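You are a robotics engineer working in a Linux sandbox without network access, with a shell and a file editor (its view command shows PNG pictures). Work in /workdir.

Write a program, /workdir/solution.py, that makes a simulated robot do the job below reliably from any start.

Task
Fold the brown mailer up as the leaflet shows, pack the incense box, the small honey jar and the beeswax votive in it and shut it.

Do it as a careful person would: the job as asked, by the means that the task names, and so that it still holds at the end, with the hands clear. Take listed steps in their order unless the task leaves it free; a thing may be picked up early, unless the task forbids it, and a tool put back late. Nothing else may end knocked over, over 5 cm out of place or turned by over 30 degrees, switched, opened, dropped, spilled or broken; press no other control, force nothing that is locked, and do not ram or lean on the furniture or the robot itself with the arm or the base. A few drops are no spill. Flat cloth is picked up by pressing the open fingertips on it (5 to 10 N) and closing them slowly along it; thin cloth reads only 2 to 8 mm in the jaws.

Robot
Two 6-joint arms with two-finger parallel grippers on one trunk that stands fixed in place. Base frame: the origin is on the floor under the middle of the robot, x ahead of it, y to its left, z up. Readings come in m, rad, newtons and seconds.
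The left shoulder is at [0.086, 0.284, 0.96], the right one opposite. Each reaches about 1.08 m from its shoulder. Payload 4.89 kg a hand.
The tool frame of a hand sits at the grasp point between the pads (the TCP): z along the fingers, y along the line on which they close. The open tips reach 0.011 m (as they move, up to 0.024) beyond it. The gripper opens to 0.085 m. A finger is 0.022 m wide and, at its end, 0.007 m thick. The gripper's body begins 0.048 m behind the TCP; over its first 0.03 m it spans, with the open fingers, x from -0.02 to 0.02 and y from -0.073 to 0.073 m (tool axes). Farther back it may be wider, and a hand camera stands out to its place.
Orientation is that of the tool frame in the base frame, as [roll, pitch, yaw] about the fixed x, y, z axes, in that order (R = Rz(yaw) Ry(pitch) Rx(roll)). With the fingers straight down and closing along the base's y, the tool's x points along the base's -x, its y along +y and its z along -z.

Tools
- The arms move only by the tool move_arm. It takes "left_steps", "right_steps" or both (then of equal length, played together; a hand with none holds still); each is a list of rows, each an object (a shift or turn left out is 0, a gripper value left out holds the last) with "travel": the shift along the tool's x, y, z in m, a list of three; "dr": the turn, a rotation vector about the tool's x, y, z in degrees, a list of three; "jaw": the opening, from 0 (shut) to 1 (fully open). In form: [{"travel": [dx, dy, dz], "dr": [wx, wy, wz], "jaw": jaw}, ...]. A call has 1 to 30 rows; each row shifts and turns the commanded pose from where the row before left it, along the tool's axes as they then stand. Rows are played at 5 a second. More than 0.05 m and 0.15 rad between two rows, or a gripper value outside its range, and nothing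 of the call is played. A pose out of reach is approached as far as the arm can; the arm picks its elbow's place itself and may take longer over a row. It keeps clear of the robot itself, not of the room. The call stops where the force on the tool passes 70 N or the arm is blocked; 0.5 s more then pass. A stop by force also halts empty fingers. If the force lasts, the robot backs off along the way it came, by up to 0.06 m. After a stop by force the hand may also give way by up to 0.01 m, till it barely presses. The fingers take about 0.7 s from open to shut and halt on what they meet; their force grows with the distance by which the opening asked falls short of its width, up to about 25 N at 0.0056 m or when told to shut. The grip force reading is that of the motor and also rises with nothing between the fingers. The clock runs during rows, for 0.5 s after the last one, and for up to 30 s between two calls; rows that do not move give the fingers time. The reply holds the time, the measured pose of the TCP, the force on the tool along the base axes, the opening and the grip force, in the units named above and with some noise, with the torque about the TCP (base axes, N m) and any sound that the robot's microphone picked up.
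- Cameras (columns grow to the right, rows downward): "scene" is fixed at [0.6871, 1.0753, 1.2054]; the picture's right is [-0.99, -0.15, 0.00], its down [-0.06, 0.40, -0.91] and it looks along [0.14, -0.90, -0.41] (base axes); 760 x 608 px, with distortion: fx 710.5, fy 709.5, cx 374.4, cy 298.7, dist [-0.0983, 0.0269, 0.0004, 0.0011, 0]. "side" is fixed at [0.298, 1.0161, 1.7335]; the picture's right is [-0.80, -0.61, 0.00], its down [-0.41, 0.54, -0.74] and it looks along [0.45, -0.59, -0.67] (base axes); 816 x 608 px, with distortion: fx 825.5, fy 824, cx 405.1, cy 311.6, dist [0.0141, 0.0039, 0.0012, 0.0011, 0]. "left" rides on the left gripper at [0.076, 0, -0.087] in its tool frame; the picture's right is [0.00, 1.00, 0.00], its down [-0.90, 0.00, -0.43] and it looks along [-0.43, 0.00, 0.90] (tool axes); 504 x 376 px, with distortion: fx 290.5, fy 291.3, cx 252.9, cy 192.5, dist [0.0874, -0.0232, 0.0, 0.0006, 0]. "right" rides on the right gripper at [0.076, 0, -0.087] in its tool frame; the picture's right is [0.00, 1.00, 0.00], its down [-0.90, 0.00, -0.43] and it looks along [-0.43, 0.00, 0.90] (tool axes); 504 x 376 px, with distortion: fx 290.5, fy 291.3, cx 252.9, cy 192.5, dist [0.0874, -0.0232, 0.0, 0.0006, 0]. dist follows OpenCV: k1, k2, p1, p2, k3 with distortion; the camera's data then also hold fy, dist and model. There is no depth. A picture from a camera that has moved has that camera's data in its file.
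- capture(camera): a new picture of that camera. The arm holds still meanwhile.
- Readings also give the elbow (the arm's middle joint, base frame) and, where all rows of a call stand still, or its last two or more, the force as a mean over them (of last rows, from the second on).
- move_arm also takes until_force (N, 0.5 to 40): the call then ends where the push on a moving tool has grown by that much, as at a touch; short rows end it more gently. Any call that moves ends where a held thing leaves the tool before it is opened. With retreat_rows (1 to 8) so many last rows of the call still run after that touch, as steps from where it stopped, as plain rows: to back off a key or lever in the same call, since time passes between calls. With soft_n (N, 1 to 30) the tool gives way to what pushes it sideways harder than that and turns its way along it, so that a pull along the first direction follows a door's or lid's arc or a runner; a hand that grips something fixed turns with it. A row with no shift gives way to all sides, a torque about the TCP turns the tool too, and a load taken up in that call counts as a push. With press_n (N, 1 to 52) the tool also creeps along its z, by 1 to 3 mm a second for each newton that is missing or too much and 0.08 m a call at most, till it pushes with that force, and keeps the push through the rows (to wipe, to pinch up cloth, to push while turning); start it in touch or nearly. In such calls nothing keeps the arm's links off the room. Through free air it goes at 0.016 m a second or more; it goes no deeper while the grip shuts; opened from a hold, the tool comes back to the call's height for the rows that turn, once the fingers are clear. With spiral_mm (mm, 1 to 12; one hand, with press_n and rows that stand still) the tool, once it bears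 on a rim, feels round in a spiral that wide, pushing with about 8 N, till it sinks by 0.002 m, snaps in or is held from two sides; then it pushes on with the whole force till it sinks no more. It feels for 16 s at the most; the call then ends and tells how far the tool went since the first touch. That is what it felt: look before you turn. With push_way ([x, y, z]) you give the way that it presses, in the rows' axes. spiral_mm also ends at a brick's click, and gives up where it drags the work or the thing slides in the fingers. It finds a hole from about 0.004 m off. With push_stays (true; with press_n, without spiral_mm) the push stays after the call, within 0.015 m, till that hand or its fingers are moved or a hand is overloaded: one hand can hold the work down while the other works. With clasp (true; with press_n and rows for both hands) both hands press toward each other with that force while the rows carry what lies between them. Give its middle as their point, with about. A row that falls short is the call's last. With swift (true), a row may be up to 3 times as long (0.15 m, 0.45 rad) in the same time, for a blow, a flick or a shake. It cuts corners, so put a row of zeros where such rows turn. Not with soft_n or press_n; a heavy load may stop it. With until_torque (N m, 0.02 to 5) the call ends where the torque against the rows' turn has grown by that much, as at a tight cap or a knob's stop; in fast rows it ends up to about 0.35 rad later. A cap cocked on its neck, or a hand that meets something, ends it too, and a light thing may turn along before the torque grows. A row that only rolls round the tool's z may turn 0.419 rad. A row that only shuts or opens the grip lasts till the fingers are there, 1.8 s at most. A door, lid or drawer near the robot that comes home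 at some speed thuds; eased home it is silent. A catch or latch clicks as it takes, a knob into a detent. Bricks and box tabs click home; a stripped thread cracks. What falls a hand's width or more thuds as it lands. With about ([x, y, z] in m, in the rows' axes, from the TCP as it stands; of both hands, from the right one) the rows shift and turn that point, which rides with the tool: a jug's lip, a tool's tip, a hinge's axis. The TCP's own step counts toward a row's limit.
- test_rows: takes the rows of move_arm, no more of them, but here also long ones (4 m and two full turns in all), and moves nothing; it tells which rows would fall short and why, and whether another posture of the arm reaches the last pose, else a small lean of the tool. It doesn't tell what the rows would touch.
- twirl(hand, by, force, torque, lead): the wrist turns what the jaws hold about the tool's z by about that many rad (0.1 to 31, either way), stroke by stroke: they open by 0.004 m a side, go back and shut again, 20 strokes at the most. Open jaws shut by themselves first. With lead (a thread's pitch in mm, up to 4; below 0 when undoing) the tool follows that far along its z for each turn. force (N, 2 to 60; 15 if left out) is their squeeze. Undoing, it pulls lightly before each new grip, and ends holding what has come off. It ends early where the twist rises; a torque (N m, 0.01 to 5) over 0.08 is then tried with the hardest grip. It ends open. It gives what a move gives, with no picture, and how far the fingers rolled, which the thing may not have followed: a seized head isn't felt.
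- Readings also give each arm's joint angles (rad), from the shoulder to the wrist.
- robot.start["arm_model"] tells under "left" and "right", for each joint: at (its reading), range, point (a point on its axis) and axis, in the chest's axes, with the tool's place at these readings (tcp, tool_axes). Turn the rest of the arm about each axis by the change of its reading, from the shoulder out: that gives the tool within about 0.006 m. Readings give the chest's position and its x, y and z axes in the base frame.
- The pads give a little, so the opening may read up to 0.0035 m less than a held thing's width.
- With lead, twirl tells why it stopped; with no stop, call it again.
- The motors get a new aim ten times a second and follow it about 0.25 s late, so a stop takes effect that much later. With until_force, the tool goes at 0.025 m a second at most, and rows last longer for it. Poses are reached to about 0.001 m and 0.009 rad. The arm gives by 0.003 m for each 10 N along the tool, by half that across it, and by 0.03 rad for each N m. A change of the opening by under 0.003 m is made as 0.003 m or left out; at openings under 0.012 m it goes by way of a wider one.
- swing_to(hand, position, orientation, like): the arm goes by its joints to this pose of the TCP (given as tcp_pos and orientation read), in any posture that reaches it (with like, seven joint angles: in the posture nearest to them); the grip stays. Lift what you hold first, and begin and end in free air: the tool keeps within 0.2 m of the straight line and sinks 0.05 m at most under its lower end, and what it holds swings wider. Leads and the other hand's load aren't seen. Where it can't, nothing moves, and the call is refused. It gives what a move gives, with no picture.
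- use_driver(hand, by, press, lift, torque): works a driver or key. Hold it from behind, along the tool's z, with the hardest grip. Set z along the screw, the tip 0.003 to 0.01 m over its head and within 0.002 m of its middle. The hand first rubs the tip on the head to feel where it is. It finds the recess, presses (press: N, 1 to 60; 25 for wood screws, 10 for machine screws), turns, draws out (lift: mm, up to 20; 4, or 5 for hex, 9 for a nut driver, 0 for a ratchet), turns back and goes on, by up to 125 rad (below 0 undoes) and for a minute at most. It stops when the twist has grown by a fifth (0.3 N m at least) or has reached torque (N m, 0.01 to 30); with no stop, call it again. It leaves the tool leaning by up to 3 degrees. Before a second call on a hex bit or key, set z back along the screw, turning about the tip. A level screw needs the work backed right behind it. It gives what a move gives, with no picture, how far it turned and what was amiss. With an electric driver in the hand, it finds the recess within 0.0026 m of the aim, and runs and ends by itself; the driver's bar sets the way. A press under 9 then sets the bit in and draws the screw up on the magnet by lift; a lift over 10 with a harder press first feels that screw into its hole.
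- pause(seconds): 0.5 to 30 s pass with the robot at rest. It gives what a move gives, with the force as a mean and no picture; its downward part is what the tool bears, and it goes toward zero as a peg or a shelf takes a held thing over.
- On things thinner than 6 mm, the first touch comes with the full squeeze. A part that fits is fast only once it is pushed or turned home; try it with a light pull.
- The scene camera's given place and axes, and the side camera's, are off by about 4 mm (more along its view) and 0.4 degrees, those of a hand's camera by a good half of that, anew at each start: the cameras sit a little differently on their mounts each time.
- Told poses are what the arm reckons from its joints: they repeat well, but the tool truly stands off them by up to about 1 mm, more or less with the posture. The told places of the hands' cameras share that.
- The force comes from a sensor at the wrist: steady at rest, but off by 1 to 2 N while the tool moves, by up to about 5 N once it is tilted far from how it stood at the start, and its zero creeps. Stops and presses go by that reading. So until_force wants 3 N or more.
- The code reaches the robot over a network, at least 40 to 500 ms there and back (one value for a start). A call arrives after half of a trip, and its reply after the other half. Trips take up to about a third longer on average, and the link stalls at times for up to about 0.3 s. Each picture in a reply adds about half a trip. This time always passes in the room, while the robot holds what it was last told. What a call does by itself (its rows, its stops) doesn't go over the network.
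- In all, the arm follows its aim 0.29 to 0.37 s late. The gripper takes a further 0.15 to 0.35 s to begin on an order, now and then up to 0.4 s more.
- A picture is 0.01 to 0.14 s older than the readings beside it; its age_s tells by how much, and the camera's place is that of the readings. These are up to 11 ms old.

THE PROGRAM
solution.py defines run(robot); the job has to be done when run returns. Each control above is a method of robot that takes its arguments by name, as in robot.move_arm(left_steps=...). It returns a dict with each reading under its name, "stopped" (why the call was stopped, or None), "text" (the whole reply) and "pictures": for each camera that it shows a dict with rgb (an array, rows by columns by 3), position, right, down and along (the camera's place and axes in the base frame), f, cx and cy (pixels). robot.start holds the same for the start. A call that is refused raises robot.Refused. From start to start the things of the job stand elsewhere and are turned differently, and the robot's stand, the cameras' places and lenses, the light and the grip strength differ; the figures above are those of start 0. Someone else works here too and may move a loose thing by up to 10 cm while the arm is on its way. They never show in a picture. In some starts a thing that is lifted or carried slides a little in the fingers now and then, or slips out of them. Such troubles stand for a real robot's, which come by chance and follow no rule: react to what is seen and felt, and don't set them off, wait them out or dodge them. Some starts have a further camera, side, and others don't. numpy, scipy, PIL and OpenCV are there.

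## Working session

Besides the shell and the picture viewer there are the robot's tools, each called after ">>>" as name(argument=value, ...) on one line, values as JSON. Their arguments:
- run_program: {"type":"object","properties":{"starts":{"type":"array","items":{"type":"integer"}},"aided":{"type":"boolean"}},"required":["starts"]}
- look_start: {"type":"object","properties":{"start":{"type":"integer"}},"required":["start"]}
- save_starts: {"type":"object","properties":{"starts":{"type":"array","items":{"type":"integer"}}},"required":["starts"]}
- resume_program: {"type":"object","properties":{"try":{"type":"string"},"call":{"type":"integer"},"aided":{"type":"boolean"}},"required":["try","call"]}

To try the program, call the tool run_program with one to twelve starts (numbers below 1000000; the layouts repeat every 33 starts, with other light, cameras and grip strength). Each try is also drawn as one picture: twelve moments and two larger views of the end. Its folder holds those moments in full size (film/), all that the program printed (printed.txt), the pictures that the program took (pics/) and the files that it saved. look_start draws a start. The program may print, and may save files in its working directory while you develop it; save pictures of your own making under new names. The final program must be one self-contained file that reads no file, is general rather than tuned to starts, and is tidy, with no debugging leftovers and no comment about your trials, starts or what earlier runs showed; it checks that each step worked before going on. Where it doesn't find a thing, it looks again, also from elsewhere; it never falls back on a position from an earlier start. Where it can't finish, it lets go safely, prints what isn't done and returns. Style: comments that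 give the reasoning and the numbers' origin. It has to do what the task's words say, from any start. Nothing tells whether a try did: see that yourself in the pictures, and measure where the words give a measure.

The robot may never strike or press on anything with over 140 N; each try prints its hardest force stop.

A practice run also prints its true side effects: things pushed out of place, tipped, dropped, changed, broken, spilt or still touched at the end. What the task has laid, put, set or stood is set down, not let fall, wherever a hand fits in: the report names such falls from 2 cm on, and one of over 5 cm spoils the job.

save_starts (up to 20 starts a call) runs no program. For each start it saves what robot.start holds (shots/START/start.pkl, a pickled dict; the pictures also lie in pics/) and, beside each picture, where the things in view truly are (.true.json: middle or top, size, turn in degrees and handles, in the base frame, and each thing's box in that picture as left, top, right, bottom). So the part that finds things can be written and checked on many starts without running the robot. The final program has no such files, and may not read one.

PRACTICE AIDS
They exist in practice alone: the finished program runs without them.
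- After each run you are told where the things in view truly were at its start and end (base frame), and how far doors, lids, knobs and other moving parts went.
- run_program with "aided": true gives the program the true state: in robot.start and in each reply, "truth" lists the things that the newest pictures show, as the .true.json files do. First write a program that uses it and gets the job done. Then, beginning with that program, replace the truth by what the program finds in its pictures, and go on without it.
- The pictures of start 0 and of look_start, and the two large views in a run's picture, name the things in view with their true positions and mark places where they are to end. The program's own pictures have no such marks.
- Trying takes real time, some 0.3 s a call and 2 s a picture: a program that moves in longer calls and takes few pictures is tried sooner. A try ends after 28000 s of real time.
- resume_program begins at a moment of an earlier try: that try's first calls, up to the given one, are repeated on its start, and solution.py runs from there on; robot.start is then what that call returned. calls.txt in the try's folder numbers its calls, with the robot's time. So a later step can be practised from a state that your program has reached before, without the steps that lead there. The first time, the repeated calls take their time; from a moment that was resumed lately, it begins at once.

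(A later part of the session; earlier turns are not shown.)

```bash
            self.note("flap in", *HANDS)
            self.play(hand, [behind_pose(67, 30, 50, 25)] * 2
                      + [behind_pose(lid, d, 50, 15) for lid, d in ((74, 27), (81, 24), (90, 22), (97, 22), (97, 22))], step=5)
            self.note("home", *HANDS)
            self.lift(*HANDS)
            self.mailer["tuck flap"] = 88.0

        self.until(lambda: self.fold("lid") > 75, tuck, {"lid": (0, 30, 48, 70, 90), "tuck flap": (56, 88)})

    def steps(self):
        first, second = (lambda: self.hands[0]), (lambda: self.hands[1])
        return [("find", self.find_things), ("clear", self.clear_room), ("lay", self.lay_lid_forward),
                ("back", lambda: self.raise_long_wall(1)), ("turn", lambda: self.move_by_flap(25, 9)),
                ("front", lambda: self.raise_long_wall(-1)),
                ("ears1", lambda: self.fold_ears(second())), ("ears2", lambda: self.fold_ears(first())),
                ("side1", lambda: self.fold_side(first())), ("side2", lambda: self.fold_side(second())),
                ("pack", self.pack_all), *((h + " wing", lambda h=h: self.fold_wing(h)) for h in HANDS),
                ("flap", self.bend_flap), ("shut", self.shut)]

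    def note(self, tag, *hands):
        pass
E
python3 - <<'E'
s=open('/workdir/dev/core.py').read()
s=s.replace("import re\nfrom itertools import product","import re\nfrom collections import namedtuple\nfrom copy import copy\nfrom itertools import chain, product")
s=s.replace("def _rows(self, paths, step, turn):","def rows(self, paths, step, turn=8.0):").replace("self._rows(","self.rows(")
s=s.replace('''def tip_reach(gap):''','''def within_reach(hand, p, R):
    """The place drawn in toward the arm's shoulder, level, as far as it takes for the hand to get there."""
    inward = unit((SHOULDER * [1, 1 if hand == "left" else -1, 1] - p) * [1, 1, 0])
    return next((p + inward * d for d in range(0, 300, 5) if reachable(hand, p + inward * d, R)), p)


def tip_reach(gap):''')
s=s.replace('''            self.read.update(self.robot.move_arm(**steps, **options))
''','''            try:
                self.read.update(self.robot.move_arm(**steps, **options))
            except self.robot.Refused as refusal:
                self.goal, self.gap = before
                raise Trouble(refusal) from None
''').replace("            steps = {}\n            for h, poses in rows.items():","            steps, before = {}, (dict(self.goal), dict(self.gap))\n            for h, poses in rows.items():")
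open('/workdir/dev/core.py','w').write(s)

s=open('/workdir/dev/see.py').read()
s=s.replace('''

def carve(views''','''
    def on_card(self, mask):
        """The same view with the card inside that mask counted as bare background, like the table."""
        view, (bright, red, blue) = copy(self), self.hue.transpose(2, 0, 1)
        foreign = 4 * np.maximum.reduce([0.12 + 0.07 * np.minimum(bright, 0) - red - blue, 0.36 - red, bright - 0.45])
        view.strange = np.where(mask, np.minimum(self.strange, foreign), self.strange).astype(np.float32)
        view.table = (view.strange < 0) & (self.free > 0)
        return view


def carve(views''')
s=s.replace('''def find_goods(views, mailer, names, xs, ys):
    """Those of the named goods that stand on the table within that grid."""
    cell = xs[1] - xs[0]
    hidden = {v: cv2.dilate(silhouette(v, mailer_shape(mailer)), np.ones((5, 5), np.uint8)) > 0 for v in views}
''','''def find_goods(views, mailer, names, xs, ys, on_card=False):
    """Those of the named goods that stand within that grid, on the table or else on the mailer."""
    cell = xs[1] - xs[0]
    hidden = {v: cv2.dilate(silhouette(v, mailer_shape(mailer)), np.ones((5, 5), np.uint8)) > 0 for v in views}
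    if on_card:
        hidden = {v.on_card(mask): np.zeros_like(mask) for v, mask in hidden.items()}
        views, mailer = list(hidden), {**mailer, "z": mailer["z"] + CARD}
''')
s=s.replace('''

DEBUG = False''','''

def find_good(views, mailer, name, xs, ys):
    """One of the goods, wherever it stands; None if the views don't show it."""
    found = [state for on_card in (False, True) for state in find_goods(views, mailer, [name], xs, ys, on_card).values()]
    return max(found, key=lambda state: state["merit"], default=None)


DEBUG = False''')
s=s.replace('''    folds = {n: 2.0 if state.get(n) in (None, 90.0) else 8.0 for n in PANELS if n in state or n == "lid" and "back wall" in state}
''','''    state = {**{name: angles[-1] for name, angles in choices.items()}, **state}
    # A finished side locks its own panels and both long walls upright, so these aren't fitted any more.
    locked = [f"{side} {part}" for side in HANDS if state.get(side + " inner wall") == 90.0
              for part in ("outer wall", "wall top", "inner wall", "front ear", "back ear")]
    folds = {n: 8.0 for n in PANELS if n in state and n not in locked}
    if "back wall" in state:
        folds.update({"lid": 3.0, **dict.fromkeys(("back wall", "front wall") if locked else (), 2.0 / len(locked) * 5 if locked else 0)})
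''')
open('/workdir/dev/see.py','w').write(s)
s=open('/workdir/dev/dbg.py').read()
s=s.replace("self.a;","self.arms;").replace("s.job.a\n","s.job.arms\n").replace("j.a.gap","j.arms.gap").replace("a._rows","a.rows").replace("self.hands()[0]","self.hands[0]")
s=s.replace("elif g not in self.goods and tag.startswith(('look', 'pushed')):","if g in self.goods and 'x' in M and self.in_tray(g) and tag.startswith(('refound', 'pushed')):")
s=s.replace("tag.startswith(('found', 'look', 'slip'))","tag.startswith(('found', 'refound', 'slip'))")
s=s.replace("""    if tag == 'flap bent':
        a.robot.capture(camera='scene'); s += f" q {np.round(a.read[self.hands[0] + '_joint angles'], 2).tolist()}"\n""","")
s=s.replace("""    if tag == 'pressed' and 'back wall' not in M: s += ' tipz ' + ' '.join(f"{(tip_corners(0) @ a.pose(h)[1].T + a.pose(h)[0])[:, 2].min():.1f}" for h in hands)\n""","")
open('/workdir/dev/dbg.py','w').write(s)
E
sed -n '/^def locate_mailer/,/^def table_edge/p' dev/see.py
```

```text
def locate_mailer(views, state, choices):
    """The mailer's state as the views show it, starting from what it should be; None if they don't show it."""
    state = {**{name: angles[-1] for name, angles in choices.items()}, **state}
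    # A finished side locks its own panels and both long walls upright, so these aren't fitted any more.
    locked = [f"{side} {part}" for side in HANDS if state.get(side + " inner wall") == 90.0
              for part in ("outer wall", "wall top", "inner wall", "front ear", "back ear")]
    folds = {n: 8.0 for n in PANELS if n in state and n not in locked}
    if "back wall" in state:
        folds.update({"lid": 3.0, **dict.fromkeys(("back wall", "front wall") if locked else (), 2.0 / len(locked) * 5 if locked else 0)})
    spread = {"x": 15, "y": 15, "yaw": 5, **folds, **dict.fromkeys(choices, 12)}
    # The top of the upright lid is so near the cameras that a few degrees of lean move it by many pixels.
    leans = [{}] + [{"back wall": state["back wall"] + d} for d in (-8, 8) if spread.get("back wall", 0) > 2]
    good, enough = (0.8, 0.65) if views[0].camera.mount.any() else (0.6, 0.45)
    fits = []
    for anew in (False, True):
        if anew:
            near = [np.arange(-180, 181, 6) + state[k] for k in "xy"]
            state, _ = search_mailer(views, state, state["yaw"] + np.arange(-60, 61, 4), *near)
        for name, angles in choices.items():
            state = min(({**state, name: f} for f in angles), key=lambda s: mismatch(views, s) + 150 * (s[name] != angles[-1]))
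        fits += [fit(views, mailer_shape, {**state, **lean}, spread, card_maps, reaches=wide + (12, 8, 5, 3, 3))
                 for lean in leans for wide in ((), (45, 30, 20))]
        found, agree, share = max(fits, key=lambda f: f[1] * f[2])
        if DEBUG and share < good: DEBUG(f"   fit {agree} {share:.2f}")
        if share > good:
            break
    return found if agree > 80 and share > enough else None


def table_edge(views, z):
```

```bash
cd /workdir && ls -la dev tmp | head -80 && wc -l dev/*.py && cat dev/b.sh
```

```text
dev:
total 264
drwxr-xr-x 2 agent agent  4096 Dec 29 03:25 .
drwxr-xr-x 9 agent agent  4096 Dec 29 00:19 ..
-rwxr-xr-x 1 agent agent   555 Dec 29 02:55 b.sh
-rw-r--r-- 1 agent agent   716 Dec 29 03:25 brief.py
-rw-r--r-- 1 agent agent  1131 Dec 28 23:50 cam.py
-rw-r--r-- 1 agent agent  6885 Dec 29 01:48 chk.py
-rw-r--r-- 1 agent agent 12041 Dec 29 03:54 core.py
-rw-r--r-- 1 agent agent  6813 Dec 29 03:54 dbg.py
-rw-r--r-- 1 agent agent    17 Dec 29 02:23 e0.py
-rw-r--r-- 1 agent agent   986 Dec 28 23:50 e1.py
-rw-r--r-- 1 agent agent   709 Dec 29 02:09 e10.py
-rw-r--r-- 1 agent agent   413 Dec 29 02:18 e11.py
-rw-r--r-- 1 agent agent  1060 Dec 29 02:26 e12.py
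-rw-r--r-- 1 agent agent   731 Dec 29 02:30 e13.py
-rw-r--r-- 1 agent agent   593 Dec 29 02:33 e14.py
-rw-r--r-- 1 agent agent   559 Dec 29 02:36 e15.py
-rw-r--r-- 1 agent agent   218 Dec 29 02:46 e16.py
-rw-r--r-- 1 agent agent  1858 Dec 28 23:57 e2.py
-rw-r--r-- 1 agent agent   843 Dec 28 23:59 e3.py
-rw-r--r-- 1 agent agent  2087 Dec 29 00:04 e4.py
-rw-r--r-- 1 agent agent   841 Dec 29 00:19 e5.py
-rw-r--r-- 1 agent agent   236 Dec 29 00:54 e6.py
-rw-r--r-- 1 agent agent   958 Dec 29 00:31 e7.py
-rw-r--r-- 1 agent agent   996 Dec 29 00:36 e8.py
-rw-r--r-- 1 agent agent   458 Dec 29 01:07 e9.py
-rw-r--r-- 1 agent agent   858 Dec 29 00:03 film.py
-rw-r--r-- 1 agent agent 36897 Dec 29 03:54 job.py
-rw-r--r-- 1 agent agent 29296 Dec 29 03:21 job_041.py
-rw-r--r-- 1 agent agent 14542 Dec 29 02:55 job_old.py
-rw-r--r-- 1 agent agent  1410 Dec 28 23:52 kin0.py
-rw-r--r-- 1 agent agent  4796 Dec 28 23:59 lib0.py
-rwxr-xr-x 1 agent agent   216 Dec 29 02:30 logs.sh
-rwxr-xr-x 1 agent agent    83 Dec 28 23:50 mk.sh
-rw-r--r-- 1 agent agent  6752 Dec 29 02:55 poses.py
-rw-r--r-- 1 agent agent   556 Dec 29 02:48 rec.py
-rw-r--r-- 1 agent agent 20504 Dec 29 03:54 see.py

tmp:
total 13020
drwxr-xr-x 2 agent agent    4096 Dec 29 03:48 .
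drwxr-xr-x 9 agent agent    4096 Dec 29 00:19 ..
-rw-r--r-- 1 agent agent  304810 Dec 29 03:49 a.png
-rw-r--r-- 1 agent agent 1648711 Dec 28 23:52 b.png
-rw-r--r-- 1 agent agent    1195 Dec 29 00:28 edge.py
-rw-r--r-- 1 agent agent    1277 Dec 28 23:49 geo.py
-rw-r--r-- 1 agent agent     230 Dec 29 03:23 h.py
-rw-r--r-- 1 agent agent 4102965 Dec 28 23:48 m0.png
-rw-r--r-- 1 agent agent 4059992 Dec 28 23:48 m1.png
-rw-r--r-- 1 agent agent 3112102 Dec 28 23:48 m2.png
-rw-r--r-- 1 agent agent    1057 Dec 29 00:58 o0
-rw-r--r-- 1 agent agent    1116 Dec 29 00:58 o1
-rw-r--r-- 1 agent agent     668 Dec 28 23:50 t1.py
-rw-r--r-- 1 agent agent     957 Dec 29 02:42 t10.py
-rw-r--r-- 1 agent agent     800 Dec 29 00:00 t2.py
-rw-r--r-- 1 agent agent     601 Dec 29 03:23 t20.py
-rw-r--r-- 1 agent agent    1643 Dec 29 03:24 t21.py
-rw-r--r-- 1 agent agent     840 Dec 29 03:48 t22.py
-rw-r--r-- 1 agent agent    1501 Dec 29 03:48 t23.py
-rw-r--r-- 1 agent agent     667 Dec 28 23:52 t3.py
-rw-r--r-- 1 agent agent     719 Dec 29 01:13 t4.py
-rw-r--r-- 1 agent agent    1438 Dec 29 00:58 t5.py
-rw-r--r-- 1 agent agent     998 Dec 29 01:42 t6.py
-rw-r--r-- 1 agent agent    1175 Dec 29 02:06 t7.py
-rw-r--r-- 1 agent agent     511 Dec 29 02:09 t8.py
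-rw-r--r-- 1 agent agent    1007 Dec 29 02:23 t9.py
-rw-r--r-- 1 agent agent    1256 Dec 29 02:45 v1.py
-rw-r--r-- 1 agent agent    1092 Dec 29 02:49 v2.py
    10 dev/brief.py
    25 dev/cam.py
   116 dev/chk.py
   287 dev/core.py
   107 dev/dbg.py
     1 dev/e0.py
    24 dev/e1.py
    16 dev/e10.py
    12 dev/e11.py
    22 dev/e12.py
    14 dev/e13.py
    10 dev/e14.py
    11 dev/e15.py
     6 dev/e16.py
    34 dev/e2.py
    12 dev/e3.py
    38 dev/e4.py
    21 dev/e5.py
     7 dev/e6.py
    21 dev/e7.py
    24 dev/e8.py
    10 dev/e9.py
    14 dev/film.py
   692 dev/job.py
   566 dev/job_041.py
   312 dev/job_old.py
    26 dev/kin0.py
    93 dev/lib0.py
   144 dev/poses.py
     9 dev/rec.py
   387 dev/see.py
  3071 total
#!/bin/bash
# b.sh [until-step] [run_dir step]: build the practice version, optionally to resume at a step of an earlier run
cd /workdir; cat dev/{core,see,poses,job,chk,dbg}.py > solution.py
[ -n "$1" ] && [ "$1" != - ] && echo "UNTIL='$1'" >> solution.py
[ -n "$2" ] && python3 -c "
import json,sys
s=[s for s in json.load(open('runs/$2/states.json')) if s['step']=='$3'][-1];print('resume $2 call',s['call'],file=sys.stderr);print('RESUME=',repr(s))" >> solution.py
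[ -n "$CHECK" ] && echo "CHECK=True" >> solution.py
python3 -m py_compile solution.py
```

```bash
cd /workdir && cat dev/core.py
```

```text
import re
from collections import namedtuple
from copy import copy
from itertools import chain, product

import numpy as np
import cv2
from scipy.spatial.transform import Rotation as Rot

HANDS = ("left", "right")
X, Y, Z = np.eye(3)


def unit(v):
    v = np.asarray(v, float)
    return v / np.linalg.norm(v)


def rot(axis, degrees):
    return Rot.from_rotvec(unit(axis) * np.radians(degrees)).as_matrix()


def aim(z, y):
    """Tool axes with the fingers along z, closing as nearly as may be along y."""
    z = unit(z)
    y = unit(np.asarray(y, float) - z * np.dot(y, z))
    return np.column_stack([np.cross(y, z), y, z])


def wrap(degrees):
    return (degrees + 180.0) % 360.0 - 180.0


def sind(a):
    return np.sin(np.radians(a))


def cosd(a):
    return np.cos(np.radians(a))


def heading(degrees):
    return np.array([cosd(degrees), sind(degrees), 0.0])


class Trouble(Exception):
    pass


UPPER_ARM, FOREARM, WRIST_OFFSET, WRIST_LINK, TOOL_LENGTH = 425.0, 392.0, 134.0, 100.0, 242.0
SHOULDER = np.array([60.0, 420.0, 960.0])
JOINT_LOW = np.array([-2.9, -1.6, 0.25, -1.1, 0.17, -2.98])
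JOINT_HIGH = np.array([2.9, 1.9, 2.8, 4.7, 2.9, 2.98])


def joints_for(hand, p, R):
    mirror = np.array([1.0, 1.0 if hand == "left" else -1.0, 1.0])
    x, z = mirror * R[:, 0], mirror * R[:, 2]
    wrist = mirror * p - z * TOOL_LENGTH - SHOULDER
    radius = np.hypot(wrist[0], wrist[1])
    if radius < WRIST_OFFSET + 20:
        return None
    heading = np.arctan2(wrist[1], wrist[0]) + np.arcsin(WRIST_OFFSET / radius)
    out = np.array([np.cos(heading), np.sin(heading), 0.0])
    across = np.array([-out[1], out[0], 0.0])
    pitch = np.arctan2(-z @ out, -z[2])
    link = out * np.cos(pitch) - Z * np.sin(pitch)
    far, high = (wrist - link * WRIST_LINK) @ out, (wrist - link * WRIST_LINK)[2]
    c = (far ** 2 + high ** 2 - UPPER_ARM ** 2 - FOREARM ** 2) / (2 * UPPER_ARM * FOREARM)
    if abs(c) > 1:
        return None
    elbow = np.arccos(c)
    shoulder = np.arctan2(far, high) - np.arctan2(FOREARM * np.sin(elbow), UPPER_ARM + FOREARM * c)
    return np.array([-heading, shoulder, elbow, (shoulder + elbow - pitch + 1.335) % (2 * np.pi) - 1.335,
                     np.arccos(np.clip(-z @ across, -1, 1)), np.arctan2(x @ np.cross(z, link), -x @ link)])


def reachable(hand, p, R):
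    q = joints_for(hand, p, R)
    return q is not None and bool(np.all((q > JOINT_LOW) & (q < JOINT_HIGH)))


def within_reach(hand, p, R):
    """The place drawn in toward the arm's shoulder, level, as far as it takes for the hand to get there."""
    inward = unit((SHOULDER * [1, 1 if hand == "left" else -1, 1] - p) * [1, 1, 0])
    return next((p + inward * d for d in range(0, 300, 5) if reachable(hand, p + inward * d, R)), p)


def tip_reach(gap):
    """How far the tips stand beyond the TCP: they ride on 57 mm links."""
    return np.sqrt(57.0 ** 2 - (gap / 2 - 6.0) ** 2) - 33.3


def tip_corners(gap):
    """The corners of both fingertips, in the tool frame."""
    t = tip_reach(gap)
    return np.array([[sx * x, sy * y, t - back] for sx in (-1, 1) for sy in (-1, 1)
                     for x, y, back in ((8.5, gap / 2 + 7, 0), (11, gap / 2 + 7, 2), (7.5, gap / 2 + 13, 9))])


def touching(point, R, push, gap=0.0):
    """The TCP's place at which the middle of the tips lies over `point`, seen along `push`, and they just touch it."""
    push = unit(push)
    middle = R @ [0, 0, tip_reach(gap)]
    lead = np.max(tip_corners(gap) @ R.T @ push) - middle @ push
    return point - middle - push * lead


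class Arms:
    def __init__(self, robot):
        self.robot = robot
        self.read = dict(robot.start)
        self.goal = {h: self.pose(h) for h in HANDS}
        self.gap = {h: min(85.0, self.opening(h)) for h in HANDS}
        self.clicks = 0

    def pose(self, hand):
        return (np.array(self.read[hand + "_tcp_pos"]) * 1000,
                Rot.from_euler("xyz", self.read[hand + "_orientation"]).as_matrix())

    def force(self, hand):
        return np.array(self.read[hand + "_contact_force"])

    def opening(self, hand):
        return self.read[hand + "_finger_gap"] * 1000

    def rows(self, paths, step, turn=8.0):
        """Cut equally long lists of (place, axes, gap) into poses that are one row apart."""
        rows = {h: [] for h in paths}
        last = {h: (*self.goal[h], self.gap[h]) for h in paths}
        for ways in zip(*paths.values()):
            legs = {}
            count = 1
            for h, way in zip(paths, ways):
                p, R, gap = (*way, None)[:3]
                spin = Rot.from_matrix(last[h][1].T @ R).as_rotvec()
                legs[h] = (np.asarray(p, float), spin, last[h][2] if gap is None else gap)
                count = max(count, np.linalg.norm(p - last[h][0]) / step, np.degrees(np.linalg.norm(spin)) / turn)
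            count = int(np.ceil(count - 1e-6))
            for h, (p, spin, gap) in legs.items():
                p0, R0, gap0 = last[h]
                for k in np.arange(1, count + 1) / count:
                    rows[h].append((p0 + (p - p0) * k, R0 @ Rot.from_rotvec(spin * k).as_matrix(), gap0 + (gap - gap0) * k))
                last[h] = rows[h][-1]
        return rows

    def move(self, paths, step=40.0, turn=8.0, carrying=False, **options):
        """Play the paths; True if they ran to their end, False if until_force ended them."""
        rows = self.rows(paths, step, turn)
        for h, poses in rows.items():
            for p, R, _ in poses:
                if not reachable(h, p, R):
                    raise Trouble(f"the {h} hand can't reach {np.round(p)} {np.round(R[:, 2], 2)} {joints_for(h, p, R)}")
        slips = 0
        while any(rows.values()):
            steps, before = {}, (dict(self.goal), dict(self.gap))
            for h, poses in rows.items():
                p0, R0 = self.goal[h]
                steps[h + "_steps"] = []
                for p, R, gap in poses[:30]:
                    row = {"travel": (R0.T @ (p - p0) / 1000).tolist(),
                           "dr": Rot.from_matrix(R0.T @ R).as_rotvec(degrees=True).tolist()}
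                    if abs(gap - self.gap[h]) > 1e-6:
                        row["jaw"] = float(np.clip(gap / 85, 0, 1))
                        self.gap[h] = gap
                    steps[h + "_steps"].append(row)
                    p0, R0 = p, R
                self.goal[h] = (p0, R0)
            try:
                self.read.update(self.robot.move_arm(**steps, **options))
            except self.robot.Refused as refusal:
                self.goal, self.gap = before
                raise Trouble(refusal) from None
            stopped = self.read["stopped"]
            self.clicks += sum(line.count("click") for line in self.read["text"].split("\n") if line.startswith("heard"))
            self.note(stopped)
            if stopped:
                # A stop makes the measured pose the commanded one for both hands, so a hand that pressed has let up.
                held = {h: (*self.goal[h], self.gap[h]) for h in HANDS if h not in rows}
                self.goal = {h: self.pose(h) for h in HANDS}
                if "as much as was asked" in stopped:
                    return False
                if "left the tool" not in stopped:
                    raise Trouble(stopped)
                if carrying:
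                    raise Slip(stopped)
                # Card that slides off a finger counts as a lost load too: go on from the row that was cut short.
                row = re.search(r"row (\d+)", stopped)
                done = max(int(row.group(1)) - 1, 0) if row else 30
                if (slips := slips + 1) > 6:
                    raise Trouble(stopped)
                rest = {h: poses[min(done, len(poses) - 1):] for h, poses in rows.items()}
                count = len(next(iter(rest.values())))
                rows = self.rows({**rest, **{h: [pose] * count for h, pose in held.items()}}, step, turn)
                continue
            for h in rows:
                off = np.linalg.norm(self.pose(h)[0] - self.goal[h][0])
                if "out of reach" in self.read["text"] or off > 15 + 0.5 * np.linalg.norm(self.force(h)):
                    self.goal[h] = self.pose(h)
                    raise Trouble(f"the {h} hand ended {off:.0f} mm short")
            rows = {h: poses[30:] for h, poses in rows.items()}
        return True

    def note(self, stopped):
        pass

    def go(self, hand, p, R=None, gap=None, **options):
        return self.move({hand: [(p, self.goal[hand][1] if R is None else R, gap)]}, **options)

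    def shift(self, hand, by, **options):
        return self.go(hand, self.goal[hand][0] + by, **options)

    def rest(self, hand, gap=None, rows=2):
        self.move({hand: [(*self.goal[hand], gap)] * rows})


class Slip(Trouble):
    pass


# ---------------------------------------------------------------- the blank
CARD = 3.0
HALF_LENGTH, HALF_WIDTH, WALL, WALL_TOP, INNER, LID, FLAP = 103.2, 52.6, 61.0, 7.0, 60.0, 101.6, 55.3
EAR_HINGE, WING_HINGE = 99.8, 91.6


def _mirrored(half):
    return half + [(-x, y) for x, y in reversed(half)]


def _panels():
    """name: (parent, a point of the crease, its axis, outline), all as the blank lies flat."""
    back, lid, top = HALF_WIDTH + WALL, HALF_WIDTH + WALL + LID, HALF_LENGTH + WALL
    ear = [(EAR_HINGE, 55.3), (145, 55.3), (148.5, 59), (148.5, 96), (124, 110), (EAR_HINGE, 111.5)]
    wing = [(WING_HINGE, 116), (100, 117.5), (110, 121.5), (120, 128), (131, 139.5), (140, 152), (146, 163), (146, 186),
            (141, 194), (WING_HINGE, 211)]
    panels = {
        "base": (None, (0, 0), X, _mirrored([(HALF_LENGTH, -HALF_WIDTH), (HALF_LENGTH, HALF_WIDTH)])),
        "front wall": ("base", (0, -HALF_WIDTH), -X,
                       _mirrored([(0.1, -103), (7, -106), (10.5, -back), (100.5, -back), (100.5, -HALF_WIDTH)])),
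        "back wall": ("base", (0, HALF_WIDTH), X, _mirrored([(100.5, HALF_WIDTH), (100.5, back)])),
        "lid": ("back wall", (0, back), X, _mirrored([(92.5, back), (92.5, lid)])),
        "tuck flap": ("lid", (0, lid), X, _mirrored([(87.5, lid), (87.5, 251), (85.5, 260), (78, 268), (68, lid + FLAP)])),
    }
    for name, s in (("left ", -1), ("right ", 1)):
        def put(part, parent, x, outline):
            panels[name + part] = (parent, (s * x, 0), -s * Y, [(s * u, v) for u, v in outline])
        put("front ear", "front wall", EAR_HINGE, [(x, -y) for x, y in ear])
        put("back ear", "back wall", EAR_HINGE, ear)
        put("lid wing", "lid", WING_HINGE, wing)
        put("outer wall", "base", HALF_LENGTH, [(HALF_LENGTH, -53), (top + 1, -54), (top + 1, 54), (HALF_LENGTH, 53)])
        put("wall top", name + "outer wall", top, [(top, -50), (top + WALL_TOP, -50), (top + WALL_TOP, 50), (top, 50)])
        end = top + WALL_TOP + INNER
        put("inner wall", name + "wall top", top + WALL_TOP, [(top + WALL_TOP, -50), (end, -47), (end, 47), (top + WALL_TOP, 50)])
    return panels


PANELS = _panels()


def panel_frames(angles):
    """For each panel (R, t): the flat blank's point (x, y, 0) goes to R p + t in the mailer's frame, z = 0 on the table."""
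    frames = {}
    for name, (parent, at, axis, _) in PANELS.items():
        if parent is None:
            frames[name] = (np.eye(3), Z * CARD / 2)
            continue
        R, t = frames[parent]
        fold, at = rot(axis, angles.get(name, 0.0)), np.array([*at, 0.0])
        frames[name] = (R @ fold, t + R @ (at - fold @ at))
    return frames


class Place:
    """Where the mailer stands: x along its length, y toward the lid, the origin on the table under its middle."""

    def __init__(self, x, y, yaw, z=740.0):
        self.origin, self.yaw, self.R = np.array([x, y, z], float), yaw, rot(Z, yaw)

    def at(self, p):
        return self.origin + np.asarray(p, float) @ self.R.T

    def local(self, p):
        return (np.asarray(p, float) - self.origin) @ self.R

    def path(self, poses):
        return [(self.at(p), self.R @ R, *gap) for p, R, *gap in poses]
```

```bash
cd /workdir && cat dev/see.py
```

```text
# ---------------------------------------------------------------- seeing
def _pick(image, uv, outside=0):
    """The picture's values at the nearest pixels."""
    u, v = np.rint(uv[..., 0]).astype(int), np.rint(uv[..., 1]).astype(int)
    inside = (u >= 0) & (u < image.shape[1]) & (v >= 0) & (v < image.shape[0])
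    return np.where(inside, image[v.clip(0, image.shape[0] - 1), u.clip(0, image.shape[1] - 1)], outside)


def _chroma(rgb):
    """Brightness, and red and blue against green, all as logarithms: shade changes the first alone."""
    log = np.log(cv2.GaussianBlur(rgb.astype(np.float32), (0, 0), 0.6) + 4)
    return np.dstack([log[..., 1], log[..., 0] - log[..., 1], log[..., 2] - log[..., 1]])


class Camera:
    """What is learnt about one camera: how it sits on its mount (mm and degrees) and how it renders the table."""

    def __init__(self):
        self.mount = np.zeros(6)
        self.table_colour = None


class View:
    def __init__(self, picture, camera, hand=None):
        self.camera, self.rgb = camera, picture["rgb"]
        self.position = np.array(picture["position"]) * 1000
        self.axes = Rot.from_matrix(np.column_stack([picture[k] for k in ("right", "down", "along")])).as_matrix()
        self.focal = np.array([picture["f"], picture.get("fy", picture["f"])])
        self.centre = np.array([picture["cx"], picture["cy"]])
        self.dist = picture.get("dist", np.zeros(5))
        self.chroma = _chroma(self.rgb)
        self.free = np.ones(self.rgb.shape[:2], np.uint8)
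        if hand is not None:
            self._mask_fingers(*hand)
        if camera.table_colour is None:
            camera.table_colour = self._commonest_colour()
        self._classify(camera.table_colour)

    def project(self, points, mount=None):
        mount = self.camera.mount if mount is None else mount
        q = ((points - self.position) @ self.axes - mount[:3]) @ Rot.from_rotvec(mount[3:], degrees=True).as_matrix()
        # Points far outside the picture are drawn in to where the lens model still holds.
        xy = q[..., :2] / np.maximum(q[..., 2], np.hypot(q[..., 0], q[..., 1]) / 1.3 + 1e-9)[..., None]
        x, y = xy[..., 0], xy[..., 1]
        k1, k2, p1, p2, k3 = self.dist
        r2 = x * x + y * y
        s = 1 + r2 * (k1 + r2 * (k2 + r2 * k3))
        return np.stack([x * s + 2 * p1 * x * y + p2 * (r2 + 2 * x * x),
                         y * s + p1 * (r2 + 2 * y * y) + 2 * p2 * x * y], -1) * self.focal + self.centre

    def _mask_fingers(self, p, R, gap):
        t, g = tip_reach(gap), gap / 2
        for s in (-1, 1):
            for sections in (((13, g - 2, g + 12, t + 2), (13, g - 2, g + 17, t - 38)),
                             ((13, g - 2, g + 17, t - 34), (21, g - 2, g + 34, t - 45), (20, g / 2, 74, -62))):
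                corners = [(sx * x, s * y, z) for x, y0, y1, z in sections for sx in (-1, 1) for y in (y0, y1)]
                uv = self.project(np.array(corners) @ R.T + p, np.zeros(6))
                cv2.fillConvexPoly(self.free, cv2.convexHull(np.rint(uv).astype(np.int32)), 0)
        self.free = cv2.erode(self.free, np.ones((7, 7), np.uint8))

    def _commonest_colour(self):
        """The table fills the space before the robot, and of what lies there the brown card alone is about as large."""
        uv = self.project(grid(np.arange(620, 1000, 5), np.arange(-300, 300, 5), USUAL_TABLE))
        uv = np.rint(uv[_pick(self.free, uv) > 0]).astype(int)
        colours = self.chroma[uv[:, 1], uv[:, 0]]
        colours = colours[(colours[:, 0] > np.log(40)) & (colours[:, 1] - colours[:, 2] < 0.15)]
        if len(colours) < 100:
            raise Trouble("no table is in view")
        alike = np.linalg.norm(colours[::20, None, 1:] - colours[:, 1:], axis=2) < 0.06
        return np.median(colours[alike[alike.sum(1).argmax()]], 0)

    def _classify(self, colour):
        off = self.chroma - colour
        like = (off[..., 0] > -0.8) & (abs(off[..., 1]) < 0.2) & (abs(off[..., 2]) < 0.09) & (self.free > 0)
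        # Sheen and shade drift over the table, so each pixel is compared with the table round it.
        weight = cv2.GaussianBlur(like.astype(np.float32), (0, 0), 18)[..., None]
        near = off - cv2.GaussianBlur(off * like[..., None], (0, 0), 18) / (weight + 0.01)
        dark, red, blue = np.minimum(near[..., 0], 0), near[..., 1], near[..., 2]
        self.strange = np.sqrt((dark / 0.75) ** 2 + (red / np.where(red > 0, 0.24, 0.45)) ** 2 + (blue / 0.12) ** 2) - 1
        self.table = (self.strange < 0) & (self.free > 0)
        # Against the table, brown card has more red and less blue; the floor boards are redder still.
        self.card = (red > 0.35) & (blue < -0.15) & (abs(red + blue - 0.25) < 0.19) & (self.free > 0)
        self.warmth, self.hue = red - blue - 0.42, near

    def on_card(self, mask):
        """The same view with the card inside that mask counted as bare background, like the table."""
        view, (bright, red, blue) = copy(self), self.hue.transpose(2, 0, 1)
        foreign = 4 * np.maximum.reduce([0.12 + 0.07 * np.minimum(bright, 0) - red - blue, 0.36 - red, bright - 0.45])
        view.strange = np.where(mask, np.minimum(self.strange, foreign), self.strange).astype(np.float32)
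        view.table = (view.strange < 0) & (self.free > 0)
        return view


def carve(views, points, thing):
    """For each point: -1 if any view shows the table through it, else +1 if one shows `thing(view)` there, else 0."""
    empty, filled = np.zeros((2, *points.shape[:-1]), bool)
    for view in views:
        uv = view.project(points)
        empty |= _pick(view.table, uv, False)
        filled |= _pick(thing(view), uv, False)
    return np.where(empty, -1, filled).astype(np.float32)


def grid(xs, ys, z):
    return np.stack(np.meshgrid(xs, ys, [z], indexing="ij"), -1)[:, :, 0]


def _subdivided(outline, step=10.0):
    outline = np.array(outline, float)
    return np.vstack([np.linspace(a, b, int(np.ceil(np.linalg.norm(b - a) / step)), endpoint=False)
                      for a, b in zip(outline, np.roll(outline, -1, 0))])


def _prism(outline, low, high):
    return np.array([np.column_stack([outline, np.full(len(outline), z)]) for z in (low, high)])


SLABS = {name: _prism(_subdivided(panel[3]), -CARD / 2, CARD / 2) for name, panel in PANELS.items()}


def mailer_shape(state):
    """The mailer as prisms in the base frame; state holds x, y, z, yaw and the folds' angles."""
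    place = Place(state["x"], state["y"], state["yaw"], state["z"])
    return [place.at(SLABS[name] @ R.T + t) for name, (R, t) in panel_frames(state).items()]


def silhouette(view, prisms, scale=1):
    mask = np.zeros(np.multiply(view.free.shape, scale), np.uint8)
    for prism in prisms:
        low, high = np.rint(((view.project(prism) + 0.5) * scale - 0.5) * 16).astype(np.int32)
        for face in (low, high):
            cv2.fillPoly(mask, [face], 1, shift=4)
        for quad in np.stack([low, high, np.roll(high, 1, 0), np.roll(low, 1, 0)], 1):
            cv2.fillConvexPoly(mask, quad, 1, shift=4)
    return mask


def _edge_samples(prisms):
    """Points along the prisms' edges, each as two corners' numbers and the share of the second."""
    rows, first = [], 0
    for prism in prisms:
        n, i = prism.shape[1], np.arange(prism.shape[1])
        for face in (first, first + n):
            rows += [np.column_stack([face + i, face + (i + 1) % n, np.full(n, k)]) for k in (0.25, 0.75)]
        if (height := np.linalg.norm(prism[1, 0] - prism[0, 0])) > 10:
            rows += [np.column_stack([first + i, first + n + i, np.full(n, k)]) for k in np.arange(3, height - 2, 4) / height]
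        first += 2 * n
    rows = np.vstack(rows)
    return rows[:, 0].astype(int), rows[:, 1].astype(int), rows[:, 2:]


def _corners(prisms):
    return np.vstack([prism.reshape(-1, 3) for prism in prisms])


def _find_edges(view, prisms, samples, reach, signed, telling):
    """Look across the silhouette for the step from the thing to the table.

    Gives the samples' numbers, the outward normals and the steps' places in the picture, and how many samples could
    have had a step: those that have a pixel of `telling` outside them.
    """
    a, b, k = samples
    uv = view.project(_corners(prisms))
    at, along = uv[a] * (1 - k) + uv[b] * k, uv[b] - uv[a]
    length = np.linalg.norm(along, axis=1, keepdims=True)
    normal = along[:, ::-1] * [1, -1] / (length + 1e-9)
    mask = silhouette(view, prisms, 3)

    def covered(by):
        return _pick(mask, (at + normal * by + 0.5) * 3 - 0.5, 1) > 0
    normal *= np.where(covered(0.9), -1, 1)[:, None]
    chosen = np.flatnonzero(~covered(0.9) & ~covered(2.5) & ~covered(4) & covered(-1) & covered(-2) & (length[:, 0] > 1.5))
    if not len(chosen):
        return chosen, np.zeros((0, 2)), np.zeros((0, 2)), 0
    offsets = np.arange(-reach - 3, reach + 3.1, 0.5)
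    line = at[chosen, None] + normal[chosen, None] * offsets[:, None]
    value = cv2.remap(signed, *line.astype(np.float32).transpose(2, 0, 1), cv2.INTER_LINEAR)
    table, free = _pick(view.table, line, False), _pick(view.free, line) > 0
    i = np.arange(6, len(offsets) - 7)
    step = ((value[:, i] > 0) & (value[:, i + 1] <= 0) & (value[:, i - 2] > 0) & (value[:, i - 5] > 0)
            & table[:, i + 5] & table[:, i + 7] & free[:, i - 6] & free[:, i + 7])
    best = i[np.argmin(np.where(step, abs(offsets[i]), np.inf), 1)]
    rows, found = np.arange(len(chosen)), step.any(1)
    inner, outer = value[rows, best], value[rows, best + 1]
    offset = offsets[best] + 0.5 * inner / np.where(found, inner - outer, 1)
    could = found | (free.all(1) & _pick(telling, line[:, -1], False))
    return chosen[found], normal[chosen][found], (at[chosen] + normal[chosen] * offset[:, None])[found], int(could.sum())


def fit(views, shape, state, spread, maps, calibrate=False, reaches=(12, 8, 5, 3, 3)):
    """Move the entries of `state` that `spread` names until the shape's silhouettes lie on those in the views.

    `spread` tells how far each may be off and `signed(view)` is positive on the thing. With `calibrate` the cameras'
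    mounts are fitted too. Gives the new state, the number of edge points that agree with it, and their share.
    """
    names, state = list(spread), dict(state)
    cameras = list({id(v.camera): v.camera for v in views}.values()) if calibrate else []
    # The last unknown is how far blur moves all edges outward, in pixels.
    sigma = np.r_[list(spread.values()), np.tile(MOUNT_SPREAD, len(cameras)), 0.3]
    first = np.r_[[state.setdefault(n, 0.0) for n in names], np.ravel([c.mount for c in cameras]), 0.0]
    x, samples = first.copy(), _edge_samples(shape(state))

    def apply(x):
        state.update(zip(names, x))
        for camera, mount in zip(cameras, x[len(names):-1].reshape(-1, 6)):
            camera.mount = mount
        return shape(state)

    def residuals(x, edges):
        corners, (a, b, k) = _corners(apply(x)), samples
        return np.concatenate([((view.project(corners[a[i]] * (1 - k[i]) + corners[b[i]] * k[i]) - seen) * normal).sum(1)
                               for view, (i, normal, seen, _) in zip(views, edges)]) + x[-1]

    for reach in reaches:
        prisms = apply(x)
        edges = [_find_edges(view, prisms, samples, reach, *maps(view)) for view in views]
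        r = residuals(x, edges)
        slope = np.column_stack([(residuals(x + d, edges) - r) * 100 for d in np.diag(sigma) / 100])
        u = np.zeros(len(x))
        for _ in range(8):
            # Neighbouring points err alike, so each counts as if it were good to 1.5 pixels only.
            weighted = slope.T / (1.5 ** 2 * (1 + ((r + slope @ u) / (reach / 5)) ** 2))
            u = -np.linalg.solve(weighted @ slope + np.eye(len(x)), weighted @ r + (x - first) / sigma)
        x = x + u * sigma
    agree = int((abs(residuals(x, edges)) < 1.2).sum())
    return state, agree, agree / max(sum(e[3] for e in edges), 1)


def card_maps(view):
    return view.warmth, view.table | view.card


MOUNT_SPREAD = (2.0, 2.0, 3.0, 0.25, 0.25, 0.25)
USUAL_TABLE = 750.0


def search_mailer(views, state, yaws, xs, ys):
    """The place, on a grid and among those yaws, at which the mailer best fills what may be card."""
    inner = []
    for name, (R, t) in panel_frames(state).items():
        outline = np.array(PANELS[name][3], np.float32)
        spots = grid(*(np.arange(a + 4, b, 8) for a, b in zip(outline.min(0), outline.max(0))), 0).reshape(-1, 3)
        inner.append(spots[[cv2.pointPolygonTest(outline, tuple(p[:2]), False) > 0 for p in spots]] @ R.T + t)
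    inner, cell = np.vstack(inner), xs[1] - xs[0]
    half, layers = int(300 / cell), np.rint(inner[:, 2] / 25).astype(int)
    wide = [np.arange(-half, len(v) + half) * cell + v[0] for v in (xs, ys)]
    maps = {n: carve(views, grid(*wide, state["z"] + max(25 * n, 2)), lambda v: v.card) for n in set(layers)}
    best = (-np.inf,)
    for yaw in yaws:
        cells = np.rint((inner @ rot(Z, yaw).T)[:, :2] / cell).astype(int) + half
        stamps = {n: np.zeros((2 * half + 1,) * 2, np.float32) for n in maps}
        for n, stamp in stamps.items():
            np.add.at(stamp, tuple(cells[layers == n].T), 1 / len(inner))
        # A band of bare table is wanted round the whole, or any wide brown surface would do.
        shadow = cv2.dilate((sum(stamps.values()) > 0).astype(np.uint8), np.ones((3, 3), np.uint8))
        band = cv2.dilate(shadow, np.ones((5, 5), np.uint8)) - shadow
        stamps[0] -= band * np.float32(0.5 / band.sum())
        score = sum(cv2.matchTemplate(maps[n], stamps[n], cv2.TM_CCORR) for n in maps)
        i, j = np.unravel_index(score.argmax(), score.shape)
        best = max(best, (score[i, j], xs[i], ys[j], yaw))
    return {**state, **dict(zip(("x", "y", "yaw"), best[1:]))}, best[0]


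def mismatch(views, state):
    """The pixels in which the mailer's silhouettes and the pictures contradict each other."""
    count = 0
    for view in views:
        mask = silhouette(view, mailer_shape(state)) > 0
        count += (mask & view.table).sum() + (~mask & view.card).sum() + 0.3 * (mask & ~view.card & (view.free > 0)).sum()
    return count


def locate_mailer(views, state, choices):
    """The mailer's state as the views show it, starting from what it should be; None if they don't show it."""
    state = {**{name: angles[-1] for name, angles in choices.items()}, **state}
    # A finished side locks its own panels and both long walls upright, so these aren't fitted any more.
    locked = [f"{side} {part}" for side in HANDS if state.get(side + " inner wall") == 90.0
              for part in ("outer wall", "wall top", "inner wall", "front ear", "back ear")]
    folds = {n: 8.0 for n in PANELS if n in state and n not in locked}
    if "back wall" in state:
        folds.update({"lid": 3.0, **dict.fromkeys(("back wall", "front wall") if locked else (), 2.0 / len(locked) * 5 if locked else 0)})
    spread = {"x": 15, "y": 15, "yaw": 5, **folds, **dict.fromkeys(choices, 12)}
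    # The top of the upright lid is so near the cameras that a few degrees of lean move it by many pixels.
    leans = [{}] + [{"back wall": state["back wall"] + d} for d in (-8, 8) if spread.get("back wall", 0) > 2]
    good, enough = (0.8, 0.65) if views[0].camera.mount.any() else (0.6, 0.45)
    fits = []
    for anew in (False, True):
        if anew:
            near = [np.arange(-180, 181, 6) + state[k] for k in "xy"]
            state, _ = search_mailer(views, state, state["yaw"] + np.arange(-60, 61, 4), *near)
        for name, angles in choices.items():
            state = min(({**state, name: f} for f in angles), key=lambda s: mismatch(views, s) + 150 * (s[name] != angles[-1]))
        fits += [fit(views, mailer_shape, {**state, **lean}, spread, card_maps, reaches=wide + (12, 8, 5, 3, 3))
                 for lean in leans for wide in ((), (45, 30, 20))]
        found, agree, share = max(fits, key=lambda f: f[1] * f[2])
        if DEBUG and share < good: DEBUG(f"   fit {agree} {share:.2f}")
        if share > good:
            break
    return found if agree > 80 and share > enough else None


def table_edge(views, z):
    """The x of the table's near edge, which runs along y."""
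    xs, steps = np.arange(450, 760, 1.0), []
    for view in views:
        uv = view.project(grid(xs, view.position[1] + np.arange(-300, 300, 5), z))
        table, bare = _pick(view.table, uv, False), _pick((view.free > 0) & ~view.table & ~view.card, uv, False)
        for on, off in zip(table.T, bare.T):
            i = np.argmax(np.convolve(on, np.ones(20), "valid") > 19)
            if i > 10 and off[i - 10:i - 3].all():
                steps.append(xs[i])
    return float(np.median(steps)) if len(steps) > 20 else None


REACH = np.arange(560, 1200, 3), np.arange(-950, 950, 3)


def _circle(diameter):
    return [heading(a)[:2] * diameter / 2 for a in range(0, 360, 15)]


INCENSE, JAR, VOTIVE = "incense box", "honey jar", "votive"
# name: (outline, height, width in the jaws)
GOODS = {INCENSE: (_subdivided([(35, 21), (-35, 21), (-35, -21), (35, -21)], 8), 26.0, 42.0),
         VOTIVE: (_circle(42), 33.0, 42.0),
         JAR: (_circle(46), 38.0, 46.0)}


def good_shape(name):
    prism = _prism(GOODS[name][0], 0, GOODS[name][1])
    return lambda s: [Place(s["x"], s["y"], s["yaw"], s["z"]).at(prism)]


def colour_match(name, views, prisms):
    """The share of the pixels in a silhouette that have that thing's colours."""
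    hue = np.vstack([v.hue[(cv2.erode(silhouette(v, prisms), np.ones((3, 3), np.uint8)) & v.free) > 0] for v in views])
    if len(hue) < 30:
        return 0.0
    bright, red, blue = hue.T
    wax = (blue < -0.6) & (red + 0.65 * blue < 0.12) & (bright > -0.45)
    warm, green = red - blue > 0.75, (red < 0.3) & (blue < -0.06)
    return {INCENSE: min(2 * green.mean(), 1), VOTIVE: min(1.3 * wax.mean(), 1), JAR: min(1.3 * (warm & ~wax).mean(), 1)}[name]


def find_goods(views, mailer, names, xs, ys, on_card=False):
    """Those of the named goods that stand within that grid, on the table or else on the mailer."""
    cell = xs[1] - xs[0]
    hidden = {v: cv2.dilate(silhouette(v, mailer_shape(mailer)), np.ones((5, 5), np.uint8)) > 0 for v in views}
    if on_card:
        hidden = {v.on_card(mask): np.zeros_like(mask) for v, mask in hidden.items()}
        views, mailer = list(hidden), {**mailer, "z": mailer["z"] + CARD}
    solid = carve(views, grid(xs, ys, mailer["z"] + 16), lambda v: ~v.table & ~hidden[v] & (v.free > 0))
    # A thing is a solid patch with bare table round it.
    radius = np.linalg.norm(grid(*[np.arange(-(62 // cell), 62 // cell + 1) * cell] * 2, 0), axis=2)
    disc, ring = radius < 19, (radius > 42) & (radius < 62)
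    score = cv2.filter2D(solid, -1, disc / disc.sum()) - cv2.filter2D(solid, -1, ring / ring.sum())
    middle = cv2.filter2D(solid, -1, np.exp(-(radius / 22) ** 2))
    score = np.where(cv2.filter2D(solid, -1, disc / disc.sum()) > 0.6, score + middle / middle.max() * 0.3, 0)
    trials = []
    for _ in range(10):
        i, j = np.unravel_index(score.argmax(), score.shape)
        if score[i, j] < 1.0:
            break
        score[np.hypot(*np.meshgrid(xs - xs[i], ys - ys[j], indexing="ij")) < 40] = 0
        for name in names:
            shape, spread = good_shape(name), {"x": 10, "y": 10, **({"yaw": 30} if name == INCENSE else {})}
            for yaw in (0, 45, 90, 135) if name == INCENSE else (0,):
                state = {"x": xs[i], "y": ys[j], "z": mailer["z"], "yaw": yaw}
                if colour_match(name, views, shape(state)) > 0.3:
                    state, agree, share = fit(views, shape, state, spread, lambda v: (v.strange, ~hidden[v]), reaches=(12, 9, 6, 4, 3))
                    trials.append((share * colour_match(name, views, shape(state)) * (agree > 20), name, state, share))
    found = {}
    for merit, name, state, share in sorted(trials, key=lambda t: -t[0]):
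        if merit > 0.3 and name not in found and all(np.hypot(state["x"] - s["x"], state["y"] - s["y"]) > 35 for s in found.values()):
            found[name] = {**state, "merit": merit}
    return found


def find_good(views, mailer, name, xs, ys):
    """One of the goods, wherever it stands; None if the views don't show it."""
    found = [state for on_card in (False, True) for state in find_goods(views, mailer, [name], xs, ys, on_card).values()]
    return max(found, key=lambda state: state["merit"], default=None)


DEBUG = False
```

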